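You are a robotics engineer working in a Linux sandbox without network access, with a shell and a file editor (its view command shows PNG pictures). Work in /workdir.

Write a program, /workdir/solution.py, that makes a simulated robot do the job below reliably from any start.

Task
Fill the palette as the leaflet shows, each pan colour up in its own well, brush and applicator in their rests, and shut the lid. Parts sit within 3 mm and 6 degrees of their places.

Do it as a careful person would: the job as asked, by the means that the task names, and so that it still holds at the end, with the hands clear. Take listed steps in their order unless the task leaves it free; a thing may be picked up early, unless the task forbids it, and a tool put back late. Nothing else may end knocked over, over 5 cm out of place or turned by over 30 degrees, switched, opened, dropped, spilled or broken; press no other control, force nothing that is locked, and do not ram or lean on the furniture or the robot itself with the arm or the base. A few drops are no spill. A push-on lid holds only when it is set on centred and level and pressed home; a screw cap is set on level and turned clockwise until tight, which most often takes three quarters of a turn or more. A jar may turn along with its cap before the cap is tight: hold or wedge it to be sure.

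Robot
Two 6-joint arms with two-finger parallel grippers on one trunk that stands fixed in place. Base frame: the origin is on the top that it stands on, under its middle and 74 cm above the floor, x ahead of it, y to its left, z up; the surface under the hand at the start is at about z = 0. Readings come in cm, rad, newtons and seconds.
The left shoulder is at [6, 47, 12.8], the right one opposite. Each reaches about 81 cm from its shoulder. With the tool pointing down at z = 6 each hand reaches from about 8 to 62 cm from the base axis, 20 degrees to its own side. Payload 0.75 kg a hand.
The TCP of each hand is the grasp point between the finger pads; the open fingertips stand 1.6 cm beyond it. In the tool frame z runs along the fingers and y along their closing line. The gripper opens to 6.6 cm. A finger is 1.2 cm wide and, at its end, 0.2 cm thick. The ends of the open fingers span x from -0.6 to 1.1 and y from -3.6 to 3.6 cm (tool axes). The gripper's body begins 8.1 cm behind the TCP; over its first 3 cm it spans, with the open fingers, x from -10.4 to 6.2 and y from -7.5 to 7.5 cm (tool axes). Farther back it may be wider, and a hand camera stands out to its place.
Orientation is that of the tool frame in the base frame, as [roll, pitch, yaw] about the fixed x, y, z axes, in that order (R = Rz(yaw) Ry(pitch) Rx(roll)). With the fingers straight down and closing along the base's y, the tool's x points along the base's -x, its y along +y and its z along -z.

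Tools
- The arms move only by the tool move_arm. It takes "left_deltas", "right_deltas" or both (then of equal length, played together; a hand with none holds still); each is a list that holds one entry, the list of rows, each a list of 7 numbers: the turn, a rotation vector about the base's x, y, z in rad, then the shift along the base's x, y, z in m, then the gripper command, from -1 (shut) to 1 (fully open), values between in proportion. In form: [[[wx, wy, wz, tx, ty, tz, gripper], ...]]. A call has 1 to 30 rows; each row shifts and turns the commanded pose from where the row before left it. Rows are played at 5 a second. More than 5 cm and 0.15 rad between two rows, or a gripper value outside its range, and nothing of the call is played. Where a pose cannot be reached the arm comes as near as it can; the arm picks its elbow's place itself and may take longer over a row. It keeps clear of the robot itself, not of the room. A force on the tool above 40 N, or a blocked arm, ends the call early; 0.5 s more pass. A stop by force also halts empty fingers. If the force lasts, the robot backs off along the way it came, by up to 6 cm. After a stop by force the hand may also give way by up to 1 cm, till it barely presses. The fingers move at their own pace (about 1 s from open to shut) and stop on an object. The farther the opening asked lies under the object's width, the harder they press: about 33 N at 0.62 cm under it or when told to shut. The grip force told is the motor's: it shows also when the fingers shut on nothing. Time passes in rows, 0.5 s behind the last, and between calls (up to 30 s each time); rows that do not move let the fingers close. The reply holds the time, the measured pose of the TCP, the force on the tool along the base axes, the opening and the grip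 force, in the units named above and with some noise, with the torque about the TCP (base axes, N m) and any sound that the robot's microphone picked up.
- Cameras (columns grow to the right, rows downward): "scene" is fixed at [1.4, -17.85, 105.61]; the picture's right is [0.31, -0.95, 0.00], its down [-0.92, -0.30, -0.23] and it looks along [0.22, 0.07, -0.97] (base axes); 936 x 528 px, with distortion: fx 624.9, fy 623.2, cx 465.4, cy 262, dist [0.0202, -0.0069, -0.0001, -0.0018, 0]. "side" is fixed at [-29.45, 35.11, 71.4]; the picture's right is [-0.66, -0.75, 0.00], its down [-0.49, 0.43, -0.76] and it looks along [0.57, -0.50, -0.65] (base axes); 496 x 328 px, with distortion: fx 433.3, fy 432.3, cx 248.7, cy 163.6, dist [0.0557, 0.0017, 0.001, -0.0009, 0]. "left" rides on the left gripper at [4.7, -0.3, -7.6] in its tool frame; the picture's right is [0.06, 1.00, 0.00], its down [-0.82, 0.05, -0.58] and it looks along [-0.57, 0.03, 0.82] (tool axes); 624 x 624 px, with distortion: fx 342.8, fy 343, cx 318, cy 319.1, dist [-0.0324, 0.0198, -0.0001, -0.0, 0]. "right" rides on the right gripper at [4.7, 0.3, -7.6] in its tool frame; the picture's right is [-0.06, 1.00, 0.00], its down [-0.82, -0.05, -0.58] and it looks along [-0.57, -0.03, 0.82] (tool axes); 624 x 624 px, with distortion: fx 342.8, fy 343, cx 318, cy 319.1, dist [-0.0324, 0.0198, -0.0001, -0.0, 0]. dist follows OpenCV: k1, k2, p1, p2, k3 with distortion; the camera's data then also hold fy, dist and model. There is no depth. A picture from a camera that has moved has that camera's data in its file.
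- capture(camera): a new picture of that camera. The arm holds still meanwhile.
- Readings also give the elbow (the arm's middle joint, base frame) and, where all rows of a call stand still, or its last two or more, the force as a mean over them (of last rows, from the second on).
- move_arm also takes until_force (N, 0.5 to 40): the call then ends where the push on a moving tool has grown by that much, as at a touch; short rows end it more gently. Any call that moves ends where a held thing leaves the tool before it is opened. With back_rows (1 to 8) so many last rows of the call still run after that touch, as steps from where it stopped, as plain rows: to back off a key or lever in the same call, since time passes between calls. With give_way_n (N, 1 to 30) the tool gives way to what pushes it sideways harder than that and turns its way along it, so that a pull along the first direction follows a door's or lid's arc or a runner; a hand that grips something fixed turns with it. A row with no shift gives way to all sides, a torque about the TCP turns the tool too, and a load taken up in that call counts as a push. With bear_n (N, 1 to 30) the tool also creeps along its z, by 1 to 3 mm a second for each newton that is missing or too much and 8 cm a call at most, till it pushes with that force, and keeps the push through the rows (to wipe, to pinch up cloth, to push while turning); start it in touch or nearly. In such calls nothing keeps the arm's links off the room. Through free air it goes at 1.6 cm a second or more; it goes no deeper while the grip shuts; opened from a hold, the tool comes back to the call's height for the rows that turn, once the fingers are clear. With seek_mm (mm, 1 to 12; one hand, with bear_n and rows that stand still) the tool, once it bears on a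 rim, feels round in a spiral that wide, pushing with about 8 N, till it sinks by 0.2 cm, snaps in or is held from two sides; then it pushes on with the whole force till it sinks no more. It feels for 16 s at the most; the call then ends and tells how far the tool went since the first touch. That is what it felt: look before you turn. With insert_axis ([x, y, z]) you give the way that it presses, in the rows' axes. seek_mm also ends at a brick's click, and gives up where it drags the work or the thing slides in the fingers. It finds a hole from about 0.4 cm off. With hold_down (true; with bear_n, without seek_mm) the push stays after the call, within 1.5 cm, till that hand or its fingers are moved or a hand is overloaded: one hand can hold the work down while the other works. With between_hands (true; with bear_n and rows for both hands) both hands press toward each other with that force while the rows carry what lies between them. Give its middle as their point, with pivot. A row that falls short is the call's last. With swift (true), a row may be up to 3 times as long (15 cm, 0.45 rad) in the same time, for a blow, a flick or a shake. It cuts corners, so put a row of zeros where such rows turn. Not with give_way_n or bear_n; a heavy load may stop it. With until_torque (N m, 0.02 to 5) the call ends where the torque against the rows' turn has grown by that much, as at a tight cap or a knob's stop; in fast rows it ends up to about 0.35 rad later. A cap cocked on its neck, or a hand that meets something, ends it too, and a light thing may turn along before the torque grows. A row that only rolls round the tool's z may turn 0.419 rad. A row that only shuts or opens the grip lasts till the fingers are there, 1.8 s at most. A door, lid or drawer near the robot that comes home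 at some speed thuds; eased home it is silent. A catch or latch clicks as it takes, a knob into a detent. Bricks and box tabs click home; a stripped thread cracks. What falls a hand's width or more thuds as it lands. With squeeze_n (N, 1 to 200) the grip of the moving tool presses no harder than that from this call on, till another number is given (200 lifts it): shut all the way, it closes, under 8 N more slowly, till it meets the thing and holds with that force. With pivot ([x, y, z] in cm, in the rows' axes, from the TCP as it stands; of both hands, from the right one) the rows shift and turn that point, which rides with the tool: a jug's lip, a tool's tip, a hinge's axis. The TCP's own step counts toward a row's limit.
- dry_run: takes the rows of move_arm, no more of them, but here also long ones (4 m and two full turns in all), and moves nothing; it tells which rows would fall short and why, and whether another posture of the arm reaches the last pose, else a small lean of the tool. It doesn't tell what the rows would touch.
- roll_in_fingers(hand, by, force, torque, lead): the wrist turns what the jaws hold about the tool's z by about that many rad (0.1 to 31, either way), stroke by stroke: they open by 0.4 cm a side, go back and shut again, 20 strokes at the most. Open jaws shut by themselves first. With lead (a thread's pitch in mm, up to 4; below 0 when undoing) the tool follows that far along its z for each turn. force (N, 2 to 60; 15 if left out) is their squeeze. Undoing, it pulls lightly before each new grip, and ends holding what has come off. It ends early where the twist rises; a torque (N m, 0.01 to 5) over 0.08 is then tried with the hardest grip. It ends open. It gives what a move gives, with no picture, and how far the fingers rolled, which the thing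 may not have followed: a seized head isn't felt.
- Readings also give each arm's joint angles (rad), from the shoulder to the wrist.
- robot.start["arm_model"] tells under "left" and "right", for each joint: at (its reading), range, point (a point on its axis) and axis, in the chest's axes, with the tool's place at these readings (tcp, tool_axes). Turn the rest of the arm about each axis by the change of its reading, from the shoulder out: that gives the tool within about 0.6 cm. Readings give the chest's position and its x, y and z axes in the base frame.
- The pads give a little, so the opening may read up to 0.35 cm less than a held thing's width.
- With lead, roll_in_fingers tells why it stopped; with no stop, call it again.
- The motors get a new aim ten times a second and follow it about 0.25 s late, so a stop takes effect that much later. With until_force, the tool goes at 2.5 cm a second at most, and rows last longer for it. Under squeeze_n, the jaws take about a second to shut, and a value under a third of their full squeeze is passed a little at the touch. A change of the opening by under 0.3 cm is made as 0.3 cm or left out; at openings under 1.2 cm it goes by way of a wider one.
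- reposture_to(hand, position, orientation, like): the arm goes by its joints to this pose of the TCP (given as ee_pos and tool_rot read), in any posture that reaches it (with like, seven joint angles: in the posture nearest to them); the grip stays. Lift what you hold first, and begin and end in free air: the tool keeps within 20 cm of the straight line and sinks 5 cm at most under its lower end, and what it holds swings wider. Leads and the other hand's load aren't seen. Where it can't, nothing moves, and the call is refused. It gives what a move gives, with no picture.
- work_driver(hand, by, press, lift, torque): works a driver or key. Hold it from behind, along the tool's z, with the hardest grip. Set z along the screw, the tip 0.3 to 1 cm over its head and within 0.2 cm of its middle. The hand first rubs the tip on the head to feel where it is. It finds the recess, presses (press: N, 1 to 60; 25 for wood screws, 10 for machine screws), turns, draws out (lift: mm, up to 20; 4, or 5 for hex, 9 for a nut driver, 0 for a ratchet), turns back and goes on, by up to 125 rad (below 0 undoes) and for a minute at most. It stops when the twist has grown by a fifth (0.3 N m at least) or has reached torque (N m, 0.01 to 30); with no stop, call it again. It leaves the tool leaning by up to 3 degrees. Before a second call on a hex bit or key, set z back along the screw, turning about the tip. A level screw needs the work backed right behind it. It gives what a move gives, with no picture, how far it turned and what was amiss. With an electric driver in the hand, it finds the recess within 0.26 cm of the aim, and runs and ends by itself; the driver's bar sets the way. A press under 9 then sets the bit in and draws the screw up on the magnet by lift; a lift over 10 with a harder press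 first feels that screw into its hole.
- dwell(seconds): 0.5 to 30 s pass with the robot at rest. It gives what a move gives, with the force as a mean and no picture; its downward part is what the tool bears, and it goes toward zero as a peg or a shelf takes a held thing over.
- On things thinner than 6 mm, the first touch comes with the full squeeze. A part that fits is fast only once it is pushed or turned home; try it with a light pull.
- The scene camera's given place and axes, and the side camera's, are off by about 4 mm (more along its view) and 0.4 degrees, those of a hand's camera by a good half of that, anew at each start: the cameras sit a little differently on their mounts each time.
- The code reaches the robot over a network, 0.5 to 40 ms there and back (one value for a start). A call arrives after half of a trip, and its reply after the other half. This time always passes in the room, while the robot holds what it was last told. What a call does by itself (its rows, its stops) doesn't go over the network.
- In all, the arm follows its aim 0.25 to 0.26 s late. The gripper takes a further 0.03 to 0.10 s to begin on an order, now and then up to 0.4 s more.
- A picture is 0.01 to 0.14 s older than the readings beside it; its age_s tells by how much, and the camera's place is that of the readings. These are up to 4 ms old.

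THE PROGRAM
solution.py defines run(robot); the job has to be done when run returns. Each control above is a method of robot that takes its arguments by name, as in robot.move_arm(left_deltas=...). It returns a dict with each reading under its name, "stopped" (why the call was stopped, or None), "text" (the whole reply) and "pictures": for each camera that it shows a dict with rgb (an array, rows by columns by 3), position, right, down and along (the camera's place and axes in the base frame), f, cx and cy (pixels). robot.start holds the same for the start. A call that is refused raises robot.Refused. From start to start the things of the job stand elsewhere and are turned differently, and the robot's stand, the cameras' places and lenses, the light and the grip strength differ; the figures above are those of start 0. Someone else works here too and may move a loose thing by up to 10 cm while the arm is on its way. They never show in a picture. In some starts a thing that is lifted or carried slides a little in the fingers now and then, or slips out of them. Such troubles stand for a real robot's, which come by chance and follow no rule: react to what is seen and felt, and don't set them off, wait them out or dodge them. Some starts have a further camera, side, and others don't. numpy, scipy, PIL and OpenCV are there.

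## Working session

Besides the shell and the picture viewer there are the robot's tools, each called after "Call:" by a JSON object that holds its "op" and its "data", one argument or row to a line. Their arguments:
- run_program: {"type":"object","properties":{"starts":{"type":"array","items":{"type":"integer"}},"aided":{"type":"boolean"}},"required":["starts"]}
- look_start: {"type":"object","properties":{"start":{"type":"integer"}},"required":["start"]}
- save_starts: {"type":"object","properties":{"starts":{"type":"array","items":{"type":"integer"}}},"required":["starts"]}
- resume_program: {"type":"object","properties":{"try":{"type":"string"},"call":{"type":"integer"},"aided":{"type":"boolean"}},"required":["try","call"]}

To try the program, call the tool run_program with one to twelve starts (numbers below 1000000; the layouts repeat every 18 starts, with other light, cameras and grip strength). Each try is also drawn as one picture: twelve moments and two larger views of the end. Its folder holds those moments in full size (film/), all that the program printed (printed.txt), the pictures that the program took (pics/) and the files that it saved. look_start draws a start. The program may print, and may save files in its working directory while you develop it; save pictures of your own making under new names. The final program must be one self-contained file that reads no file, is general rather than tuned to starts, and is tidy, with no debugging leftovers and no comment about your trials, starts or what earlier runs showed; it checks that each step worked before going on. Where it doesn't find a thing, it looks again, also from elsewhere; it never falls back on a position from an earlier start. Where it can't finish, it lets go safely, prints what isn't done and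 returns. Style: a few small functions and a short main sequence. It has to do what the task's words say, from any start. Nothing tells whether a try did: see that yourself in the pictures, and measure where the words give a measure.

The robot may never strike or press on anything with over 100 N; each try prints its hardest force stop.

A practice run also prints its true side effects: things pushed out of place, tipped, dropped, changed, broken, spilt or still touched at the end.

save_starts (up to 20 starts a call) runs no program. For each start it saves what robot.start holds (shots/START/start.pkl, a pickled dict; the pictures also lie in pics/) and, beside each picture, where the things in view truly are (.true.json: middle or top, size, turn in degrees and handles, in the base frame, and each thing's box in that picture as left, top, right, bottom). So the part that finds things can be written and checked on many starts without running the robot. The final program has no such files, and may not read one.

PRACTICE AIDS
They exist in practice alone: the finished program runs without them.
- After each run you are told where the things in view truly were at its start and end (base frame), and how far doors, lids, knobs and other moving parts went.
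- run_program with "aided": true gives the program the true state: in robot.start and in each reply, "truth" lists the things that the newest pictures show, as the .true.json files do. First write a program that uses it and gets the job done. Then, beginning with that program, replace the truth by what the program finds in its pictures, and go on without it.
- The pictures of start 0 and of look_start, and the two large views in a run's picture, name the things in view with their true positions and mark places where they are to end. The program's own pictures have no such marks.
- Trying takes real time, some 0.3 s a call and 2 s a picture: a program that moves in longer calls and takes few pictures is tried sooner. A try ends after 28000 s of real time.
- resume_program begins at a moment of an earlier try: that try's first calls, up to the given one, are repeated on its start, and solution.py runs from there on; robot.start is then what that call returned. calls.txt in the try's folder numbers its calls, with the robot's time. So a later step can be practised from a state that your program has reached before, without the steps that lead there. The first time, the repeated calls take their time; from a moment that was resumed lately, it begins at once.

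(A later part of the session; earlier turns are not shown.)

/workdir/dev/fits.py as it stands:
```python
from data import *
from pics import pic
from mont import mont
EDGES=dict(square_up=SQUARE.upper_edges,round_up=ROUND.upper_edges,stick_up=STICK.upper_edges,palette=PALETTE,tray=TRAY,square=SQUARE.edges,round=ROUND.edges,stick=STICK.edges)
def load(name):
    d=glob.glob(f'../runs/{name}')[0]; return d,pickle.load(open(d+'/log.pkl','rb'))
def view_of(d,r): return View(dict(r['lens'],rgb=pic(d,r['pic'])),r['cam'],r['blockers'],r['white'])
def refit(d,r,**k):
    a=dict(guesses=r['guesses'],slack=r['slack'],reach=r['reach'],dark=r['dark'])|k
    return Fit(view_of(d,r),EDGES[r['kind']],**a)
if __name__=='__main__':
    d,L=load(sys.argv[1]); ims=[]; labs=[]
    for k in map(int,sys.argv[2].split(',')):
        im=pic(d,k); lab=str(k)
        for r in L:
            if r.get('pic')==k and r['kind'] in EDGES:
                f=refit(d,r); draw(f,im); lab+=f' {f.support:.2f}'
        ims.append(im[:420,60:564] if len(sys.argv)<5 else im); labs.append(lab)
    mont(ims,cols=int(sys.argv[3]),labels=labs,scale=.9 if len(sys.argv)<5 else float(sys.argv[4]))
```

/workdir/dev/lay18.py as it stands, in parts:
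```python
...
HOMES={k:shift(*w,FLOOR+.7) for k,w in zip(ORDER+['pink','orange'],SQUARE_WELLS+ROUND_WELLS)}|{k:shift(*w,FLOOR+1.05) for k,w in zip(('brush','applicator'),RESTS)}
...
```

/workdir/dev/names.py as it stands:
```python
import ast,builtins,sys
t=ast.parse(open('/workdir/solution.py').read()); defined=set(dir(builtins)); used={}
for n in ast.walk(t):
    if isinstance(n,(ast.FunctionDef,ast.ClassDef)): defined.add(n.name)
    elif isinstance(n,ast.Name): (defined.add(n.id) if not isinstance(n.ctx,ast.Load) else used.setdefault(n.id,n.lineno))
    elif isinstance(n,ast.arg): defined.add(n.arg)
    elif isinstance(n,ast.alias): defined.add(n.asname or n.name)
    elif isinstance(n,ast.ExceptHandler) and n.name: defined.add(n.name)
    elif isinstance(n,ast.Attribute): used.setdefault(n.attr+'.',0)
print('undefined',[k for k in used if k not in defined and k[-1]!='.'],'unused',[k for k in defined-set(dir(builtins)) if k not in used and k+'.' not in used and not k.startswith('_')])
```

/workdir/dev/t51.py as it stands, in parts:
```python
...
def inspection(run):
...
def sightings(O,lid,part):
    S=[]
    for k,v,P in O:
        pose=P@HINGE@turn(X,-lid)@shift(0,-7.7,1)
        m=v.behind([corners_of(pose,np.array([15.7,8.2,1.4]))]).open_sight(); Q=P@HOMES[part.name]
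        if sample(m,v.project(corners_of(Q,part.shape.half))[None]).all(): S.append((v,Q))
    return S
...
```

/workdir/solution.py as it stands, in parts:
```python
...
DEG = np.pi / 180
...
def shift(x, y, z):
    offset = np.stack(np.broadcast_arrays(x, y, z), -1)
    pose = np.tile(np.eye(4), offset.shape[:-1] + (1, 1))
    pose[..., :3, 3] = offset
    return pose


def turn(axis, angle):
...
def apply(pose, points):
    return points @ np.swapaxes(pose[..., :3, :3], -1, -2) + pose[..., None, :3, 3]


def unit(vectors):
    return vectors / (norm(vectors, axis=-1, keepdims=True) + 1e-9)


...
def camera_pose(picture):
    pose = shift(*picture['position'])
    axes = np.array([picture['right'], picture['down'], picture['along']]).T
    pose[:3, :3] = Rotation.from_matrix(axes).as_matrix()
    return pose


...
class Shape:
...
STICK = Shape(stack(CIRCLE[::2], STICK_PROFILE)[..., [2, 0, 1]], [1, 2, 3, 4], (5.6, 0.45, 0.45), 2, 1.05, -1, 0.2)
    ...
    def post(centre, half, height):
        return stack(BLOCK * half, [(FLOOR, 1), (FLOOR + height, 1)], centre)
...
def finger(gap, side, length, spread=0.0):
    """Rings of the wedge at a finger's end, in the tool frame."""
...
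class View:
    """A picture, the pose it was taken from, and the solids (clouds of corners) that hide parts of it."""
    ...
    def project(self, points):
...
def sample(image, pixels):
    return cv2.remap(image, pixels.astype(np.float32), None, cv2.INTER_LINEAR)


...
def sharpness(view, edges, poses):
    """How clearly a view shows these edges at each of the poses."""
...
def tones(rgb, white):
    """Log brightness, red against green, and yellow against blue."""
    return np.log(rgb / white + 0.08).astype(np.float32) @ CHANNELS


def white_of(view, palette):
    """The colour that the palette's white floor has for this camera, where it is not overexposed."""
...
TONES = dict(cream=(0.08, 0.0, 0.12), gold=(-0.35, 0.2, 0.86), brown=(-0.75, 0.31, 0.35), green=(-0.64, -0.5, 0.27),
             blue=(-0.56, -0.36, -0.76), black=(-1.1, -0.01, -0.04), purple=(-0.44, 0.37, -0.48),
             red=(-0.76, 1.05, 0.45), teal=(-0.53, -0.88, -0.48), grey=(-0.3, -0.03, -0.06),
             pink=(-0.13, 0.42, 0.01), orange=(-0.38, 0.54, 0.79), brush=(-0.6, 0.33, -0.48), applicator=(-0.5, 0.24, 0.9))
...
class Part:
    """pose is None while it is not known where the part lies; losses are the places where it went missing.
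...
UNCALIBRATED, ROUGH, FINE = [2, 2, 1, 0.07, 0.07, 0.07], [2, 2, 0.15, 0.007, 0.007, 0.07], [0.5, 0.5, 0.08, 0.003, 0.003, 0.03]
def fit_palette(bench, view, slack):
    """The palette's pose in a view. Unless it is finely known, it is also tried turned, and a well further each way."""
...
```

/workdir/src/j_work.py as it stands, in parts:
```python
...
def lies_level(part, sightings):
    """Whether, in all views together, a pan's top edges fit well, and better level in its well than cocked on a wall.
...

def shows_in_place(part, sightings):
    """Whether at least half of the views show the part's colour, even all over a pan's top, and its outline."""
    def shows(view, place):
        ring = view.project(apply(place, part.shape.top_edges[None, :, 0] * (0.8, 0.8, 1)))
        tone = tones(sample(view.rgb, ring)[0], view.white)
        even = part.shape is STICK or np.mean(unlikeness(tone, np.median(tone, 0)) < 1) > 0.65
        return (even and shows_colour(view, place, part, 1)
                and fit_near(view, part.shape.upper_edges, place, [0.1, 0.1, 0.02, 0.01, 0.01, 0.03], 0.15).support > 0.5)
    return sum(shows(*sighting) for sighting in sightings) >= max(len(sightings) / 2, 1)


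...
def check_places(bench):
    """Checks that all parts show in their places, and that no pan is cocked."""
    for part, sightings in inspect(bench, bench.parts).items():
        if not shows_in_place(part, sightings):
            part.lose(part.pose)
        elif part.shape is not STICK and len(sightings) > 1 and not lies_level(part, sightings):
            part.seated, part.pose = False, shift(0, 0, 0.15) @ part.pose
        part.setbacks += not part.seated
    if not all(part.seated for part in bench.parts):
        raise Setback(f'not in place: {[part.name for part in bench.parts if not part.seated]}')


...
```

View /tmp/m0.png

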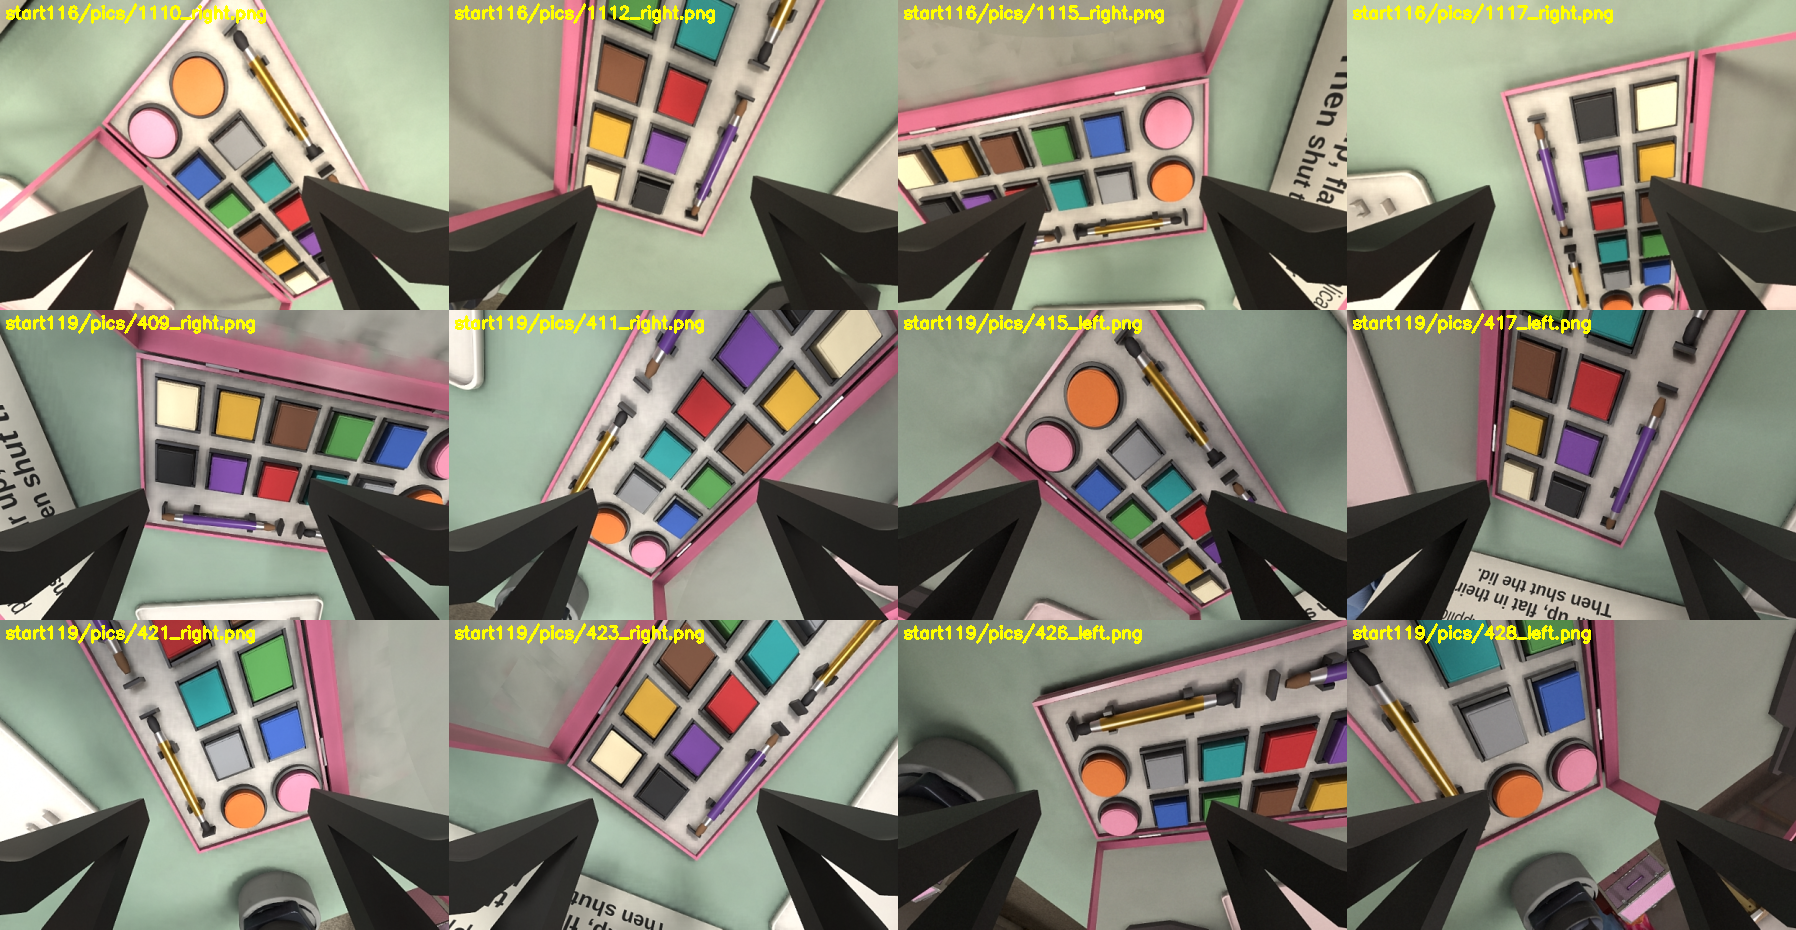

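```bash
cd /workdir && cp solution.py /tmp/solution_27of28.py && cp -r src /tmp/src_27of28 && cat > dev/t70.py <<'EOF'
from t51 import *
import glob,os,json,types,pickle
from PIL import Image
OFF=np.arange(-0.7,0.71,0.02)
def est_a(part,S):
    e=part.shape.edges; ends=e[(np.abs(np.abs(e[:,0,0])-3.6)<0.01)&(e[:,0,2]>0.15)]
    sc=[sharpness(v,ends,p@shift(OFF,0,0)) for v,p in S]
    return OFF[np.mean(sc,0).argmax()],[round(OFF[s.argmax()],2) for s in sc]
def est_b(part,S):
    sc=[]
    for v,p in S:
        facing=0.45*unit((inv(p)@v.pose)[:3,3]*(0,1,1))
        pts=np.outer(OFF,(1,0,0))[:,None]+np.outer([-3.75,-3.45,3.45,3.75],(1,0,0))+facing
        t=tones(sample(v.rgb,v.project(apply(p,pts))),v.white)
        c=t[...,1:]@unit(np.array(TONES[part.name][1:]))
        sc.append(c@[-1,1,1,-1])
    m=np.mean(sc,0); w=np.maximum(m-0.7*m.max(),0)
    return (w@OFF)/w.sum(),[round(OFF[s.argmax()],2) for s in sc]
def unaided(run,P,n=8):
    fs=sorted((f for f in glob.glob(f'/workdir/runs/{run}/pics/*.png') if 'scene' not in f),key=lambda f:int(os.path.basename(f).split('_')[0]))[-n:]
    parts=[Part(k) for k in TONES]
    for p in parts: p.home=HOMES[p.name]; p.seated=True
    O=[]
    for f in fs:
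        L=json.load(open(f[:-3]+'json')); L['rgb']=np.array(Image.open(f).convert('RGB'))
        cam=camera_pose(L); mount=shift(4.7,0.3 if 'right' in f else -0.3,-7.6)
        s=1 if 'right' in f else -1
        mount[:3,:3]=Rotation.from_matrix(np.array([[-0.06*s,1,0],[-0.82,-0.05*s,-0.58],[-0.57,-0.03*s,0.82]]).T).as_matrix()
        v=View(L,cam,[apply(cam@inv(mount),finger(6.6,k,8.3,0.13).reshape(-1,3)) for k in(-1,1)])
        try: Q=fit_palette(types.SimpleNamespace(palette=P,parts=parts),v,UNCALIBRATED)
        except Setback: continue
        v.white=white_of(v,Q); O.append((0,v,Q))
    return O,119*DEG
U={'037_start119':(25.9,-6.8,168.4),'036_start107':(27,-21.4,10),'037_start118':(31.4,-14.3,-87.3),'036_start104':(26.7,-9,-174.5),'035_start94':(34,-15.9,-97.8),'035_start96':(25.3,-10.5,-1.8),'037_start117':(36.3,-15,90),'035_start98':(29.4,-14.3,6.9)}
for run in sys.argv[1:]:
    if run in U: x,y,a=U[run]; I=unaided(run,shift(x,y,0)@turn(Z,a*DEG))
    else: d,I=inspection(run)
    if not I: continue
    for n in('brush','applicator'):
        p=Part(n); S=sightings(*I,p)
        if not S: print(run,n,'none'); continue
        a,b=est_a(p,S),est_b(p,S)
        print(run,n[:5],'A %+.2f B %+.2f'%(a[0]-0.05,b[0]-0.05),*[f'{x-0.05:+.2f}' for x in b[1]],flush=True)
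EOF
(timeout 150 dev/pd t70.py 037_start119 036_start107 037_start118 036_start104 035_start94 035_start96 037_start117 035_start98 > /tmp/a.txt 2>&1 &) ; timeout 100 dev/pd t70.py $(cd runs; ls -d 034_* 033_* 032_* 031_*) 2>&1 | awk '{printf "%s %s %s %s | ", substr($1,10), $2, $4, $6; if (NR%4==0) print ""}'; echo; cat /tmp/a.txt
```

```text
 (most call  |  "/workdir/dev/t70.py", 1, <module> |  t51 *  |  "/workdir/dev/t51.py", 1, <module> | 
 fits *  |  "/workdir/dev/fits.py", 2, <module> |  pics pic  |  "/workdir/dev/pics.py", 2, <module> | 
 mont mont  | or: cannot name from | 
Traceback (most recent call last):
  File "/workdir/dev/t70.py", line 1, in <module>
    from t51 import *
  File "/workdir/dev/t51.py", line 1, in <module>
    from fits import *
  File "/workdir/dev/fits.py", line 2, in <module>
    from pics import pic
  File "/workdir/dev/pics.py", line 2, in <module>
    from mont import mont
ImportError: cannot import name 'mont' from 'mont' (/tmp/mont.py)
```

```bash
cd /workdir && mv /tmp/mont.py /tmp/lastviews.py && cat > /tmp/mont.py <<'EOF'
import cv2,numpy as np
def mont(ims,cols,scale=1,out='/tmp/m0.png'):
    ims=[cv2.resize(i,None,fx=scale,fy=scale) for i in ims]
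    while len(ims)%cols: ims.append(ims[0]*0)
    cv2.imwrite(out,np.vstack([np.hstack(ims[i:i+cols]) for i in range(0,len(ims),cols)])[...,::-1])
EOF
(timeout 150 dev/pd t70.py 037_start119 036_start107 037_start118 036_start104 035_start94 035_start96 037_start117 035_start98 > /tmp/a.txt 2>&1 &) ; timeout 100 dev/pd t70.py $(cd runs; ls -d 034_* 033_* 032_* 031_*) > /tmp/b.txt 2>&1;  awk '{printf "%s %s %s %s | ", substr($1,10), $2, $4, $6; if (NR%4==0) print ""}' /tmp/b.txt; echo; cat /tmp/a.txt
```

```text
58 brush -0.07 -0.06 | 58 appli -0.13 -0.14 | 60 brush +0.05 +0.00 | 60 appli -0.01 -0.02 | 
65 brush -0.09 -0.09 | 65 appli +0.11 +0.10 | 66 brush -0.13 -0.12 | 66 appli -0.01 -0.02 | 
67 brush -0.13 -0.11 | 67 appli -0.75 +0.06 | 68 brush -0.07 -0.05 | 68 appli +0.09 +0.09 | 
69 brush -0.17 -0.15 | 69 appli -0.05 -0.05 | 70 brush -0.17 -0.17 | 70 appli -0.11 -0.11 | 
71 brush -0.01 +0.02 | 71 appli +0.11 +0.10 | 72 brush +0.13 +0.14 | 72 appli -0.01 -0.02 | 
73 brush -0.17 -0.16 | 73 appli +0.13 +0.12 | 74 brush -0.05 -0.05 | 74 appli -0.05 -0.02 | 
75 brush -0.15 -0.15 | 75 appli +0.05 +0.03 | 76 brush -0.13 -0.13 | 76 appli -0.05 -0.05 | 
77 brush -0.09 -0.09 | 77 appli -0.17 -0.18 | 78 brush +0.13 +0.12 | 78 appli +0.09 +0.08 | 
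79 brush -0.07 -0.06 | 79 appli -0.17 -0.16 | 80 brush -0.01 +0.02 | 80 appli -0.01 -0.01 | 
81 brush +0.03 +0.02 | 81 appli -0.13 -0.11 | 82 brush -0.11 -0.10 | 82 appli +0.01 +0.01 | 
83 brush -0.13 -0.12 | 83 appli +0.09 +0.06 | 84 brush -0.15 -0.16 | 84 appli -0.13 -0.13 | 
85 brush -0.07 -0.06 | 85 appli +0.11 +0.10 | 85 brush -0.11 -0.11 | 85 appli +0.09 +0.05 | 
86 brush +0.11 +0.13 | 86 appli +0.09 +0.10 | 87 brush -0.13 -0.12 | 87 appli +0.05 +0.05 | 
88 brush -0.15 -0.17 | 88 appli +0.05 +0.06 | 89 brush +0.13 +0.14 | 89 appli +0.09 +0.07 | 
90 brush -0.01 -0.00 | 90 appli -0.49 -0.50 | 91 brush -0.09 -0.10 | 91 appli -0.75 +0.01 | 
92 brush +0.07 +0.08 | 92 appli +0.03 +0.04 | 
```

```bash
cd /workdir && grep start90 /tmp/b.txt; sleep 8; cat /tmp/a.txt; grep -n -E 'applicator' runs/034_start90/note.txt | cut -c1-170 | tail -8; tail -16 runs/034_start90/note.txt | cut -c1-150; cat > dev/t71.py <<'EOF'
import sys; a=sys.argv[1:]; sys.argv=sys.argv[:1]
from t70 import *
d,I=inspection(a[0]); p=Part(a[1]); T=[]
for v,q in sightings(*I,p):
    im=v.picture['rgb'].copy(); px=v.project(apply(q,np.array([[-3.6,0,.4],[3.6,0,.4],[0,0,0]])))
    for u in px[:2]: cv2.circle(im,tuple(int(x) for x in u.round()),2,(255,0,0),-1)
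    T.append(cv2.getRectSubPix(im,(330,330),tuple(float(x) for x in px[2])))
cv2.imwrite('/tmp/m0.png',np.hstack(T)[...,::-1])
EOF
dev/pd t71.py 034_start90 applicator
```

```text
034_start90 brush A -0.01 B -0.00 -0.01 +0.05 +0.03
034_start90 appli A -0.49 B -0.50 -0.55 -0.49 -0.25
037_start119 brush A -0.35 B -0.40 -0.41 -0.43 -0.33
037_start119 appli A -0.13 B -0.14 -0.13 -0.15 -0.15
036_start107 brush A +0.07 B +0.07 -0.05 +0.09 +0.09
036_start107 appli A +0.11 B +0.12 +0.21 +0.09 +0.07 +0.09 +0.09
037_start118 brush A -0.17 B -0.17 -0.17 -0.17 -0.19
037_start118 appli A -0.07 B -0.07 -0.05 -0.07 -0.13 -0.09
18:p16   108s found ['cream', 'gold', 'brown', 'green', 'blue', 'purple', 'red', 'teal', 'grey', 'pink', 'orange', 'brush', 'applicator']
19:p17   112s found ['cream', 'gold', 'brown', 'green', 'blue', 'purple', 'red', 'teal', 'grey', 'pink', 'orange', 'brush', 'applicator']
20:p18   122s found ['cream', 'gold', 'brown', 'green', 'blue', 'black', 'purple', 'red', 'teal', 'grey', 'pink', 'orange', 'brush', 'applicator']
263:p104   798s MOVE applicator left up tilt -10 cost 8.2 [14.   16.    0.45] 1.3s
264:p104   798s MOVE applicator left up tilt -10 cost 8.2 [14.   16.    0.45] 1.3s
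271:p107   826s MOVE applicator right up tilt 20 cost 3.5 home 0.0s
272:p107   826s MOVE applicator right up tilt 20 cost 3.5 home 0.0s
284:p112   864s    SEAT applicator sup 0.80/81 True mine [-0.23 -0.01  0.02] true [-0.49 -0.15  0.25] tilt 17 yaw 0 h -0.09
p111   859s       circled [-0.17  0.03  0.21] F [-2.3, -4.3, 0.0]
p111   860s       stirred [-0.22 -0.05 -0.09] F [-1.9, -1.0, 4.3]
p112   864s    palette sup 0.97/57 [ 0.04  0.    0.06  0.05 -0.03 -0.01]
p112   864s    SEAT applicator sup 0.80/81 True mine [-0.23 -0.01  0.02] true [-0.49 -0.15  0.25] tilt 17 yaw 0 h -0.09
p113   868s    palette sup 0.99/336 [-0.03 -0.13 -0.21 -0.07  0.08 -0.12]
p114   872s    palette sup 0.98/398 [0.1  0.06 0.01 0.49 0.22 0.16]
p115   876s    palette sup 0.92/340 [-0.02  0.16 -0.09 -0.46 -0.53 -0.14]
p116   885s    palette sup 0.94/300 [-0.    0.   -0.01 -0.34 -0.   -0.03]
p117   887s    palette sup 0.96/332 [ 0.07 -0.21  0.12  0.22 -0.01  0.01]
p118   891s    palette sup 0.97/215 [-0.09  0.16  0.14  0.28  0.56  0.12]
p118   891s filling ok
p118   908s       reach err [-0.17 -0.21 -0.12] F [0.1, 0.4, 3.1]
p118   912s       reach err [-0.09 -0.13  0.27] F [-5.4, -8.0, 9.7]
p118   915s lid pushed 0 3.1747537946950795
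p119   918s survey palette [ 24.85 -12.01] 7 lid 0
p119   918s end real 852s
```

View /tmp/m0.png

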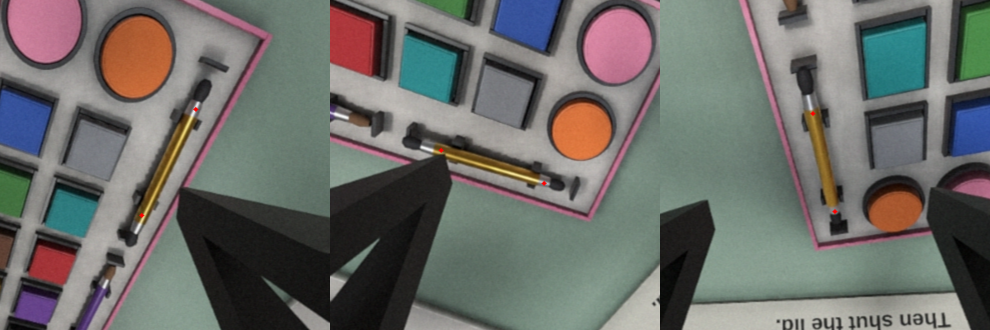

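```bash
cd /workdir && python - <<'EOF'
p='src/j_work.py'; s=open(p).read()
new='''def lies_centred(part, sightings):
    """Whether the ends of a stick's coloured handle show it to lie between the end posts of its rest, not on one."""
    offsets, contrasts = np.arange(-0.9, 0.91, 0.02), 0
    line = np.add.outer(offsets, [-3.75, -3.45, 3.45, 3.75])[..., None] * (1, 0, 0)
    for view, place in sightings:
        facing = STICK.half[2] * unit((inv(place) @ view.pose)[:3, 3] * (0, 1, 1))
        tone = tones(sample(view.rgb, view.project(apply(place, line + facing))), view.white)
        contrasts += tone[..., 1:] @ TONES[part.name][1:] @ [-1, 1, 1, -1]
    return abs(offsets[contrasts >= contrasts.max() - 0.3 * np.ptp(contrasts)].mean()) < 0.27 + 0.01 * part.setbacks


def shows_in_place('''
assert s.count('def shows_in_place(')==1
s=s.replace('def shows_in_place(',new)
old="        elif part.shape is not STICK and len(sightings) > 1 and not lies_level(part, sightings):\n"
assert old in s
s=s.replace(old,"        elif len(sightings) > 1 and not (lies_centred if part.shape is STICK else lies_level)(part, sightings):\n")
s=s.replace('"""Checks that all parts show in their places, and that no pan is cocked."""','"""Checks that all parts show in their places, and that none rests on a wall or a post."""')
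open(p,'w').write(s)
EOF
dev/build final && python dev/names.py && diff /tmp/solution_27of28.py solution.py
cat > dev/t72.py <<'EOF'
import sys; a=sys.argv[1:]; sys.argv=sys.argv[:1]
from t70 import *
n_ok=0
for run in a:
    if run in U: x,y,t=U[run]; I=unaided(run,shift(x,y,0)@turn(Z,t*DEG))
    else: d,I=inspection(run)
    if not I: continue
    for n in('brush','applicator'):
        p=Part(n); S=sightings(*I,p); p.setbacks=-4
        tight=lies_centred(p,S); p.setbacks=4; loose=lies_centred(p,S)
        if tight: n_ok+=1
        else: print(run,n,'rejected' if not loose else 'MARGINAL')
print(n_ok,'pass with margin')
EOF
(timeout 60 dev/pd t72.py 037_start119 036_start107 > /tmp/a2.txt 2>&1 &); timeout 80 dev/pd t72.py $(cd runs; ls -d 034_* 033_* 032_* 031_* 030_*); cat /tmp/a2.txt; tail -10 /tmp/a.txt
```

```text
1609 solution.py
undefined [] unused ['run']
1402a1403,1413
> def lies_centred(part, sightings):
>     """Whether the ends of a stick's coloured handle show it to lie between the end posts of its rest, not on one."""
>     offsets, contrasts = np.arange(-0.9, 0.91, 0.02), 0
>     line = np.add.outer(offsets, [-3.75, -3.45, 3.45, 3.75])[..., None] * (1, 0, 0)
>     for view, place in sightings:
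>         facing = STICK.half[2] * unit((inv(place) @ view.pose)[:3, 3] * (0, 1, 1))
>         tone = tones(sample(view.rgb, view.project(apply(place, line + facing))), view.white)
>         contrasts += tone[..., 1:] @ TONES[part.name][1:] @ [-1, 1, 1, -1]
>     return abs(offsets[contrasts >= contrasts.max() - 0.3 * np.ptp(contrasts)].mean()) < 0.27 + 0.01 * part.setbacks
> 
> 
1427c1438
<     """Checks that all parts show in their places, and that no pan is cocked."""
---
>     """Checks that all parts show in their places, and that none rests on a wall or a post."""
1431c1442
<         elif part.shape is not STICK and len(sightings) > 1 and not lies_level(part, sightings):
---
>         elif len(sightings) > 1 and not (lies_centred if part.shape is STICK else lies_level)(part, sightings):
034_start90 applicator rejected
73 pass with margin
036_start104 brush A -0.03 B -0.02 -0.05 -0.01
036_start104 appli A +0.07 B +0.06 -0.03 +0.07 +0.07 +0.09
035_start94 brush A -0.15 B -0.16 -0.15 -0.17 -0.21 -0.17
035_start94 appli A +0.05 B +0.05 +0.05 +0.03 +0.05 -0.01 +0.07
035_start96 brush A -0.13 B -0.15 -0.15 -0.17
035_start96 appli A +0.05 B +0.05 +0.05 +0.03 +0.01 +0.11
037_start117 brush A -0.13 B -0.13 -0.15 -0.13 -0.15 -0.13
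037_start117 appli A -0.17 B -0.17 -0.21 -0.13 -0.17
035_start98 brush A +0.11 B +0.11 +0.13 +0.11 +0.09 +0.13
035_start98 appli A -0.17 B -0.17 -0.15 -0.15 -0.17 -0.19
```

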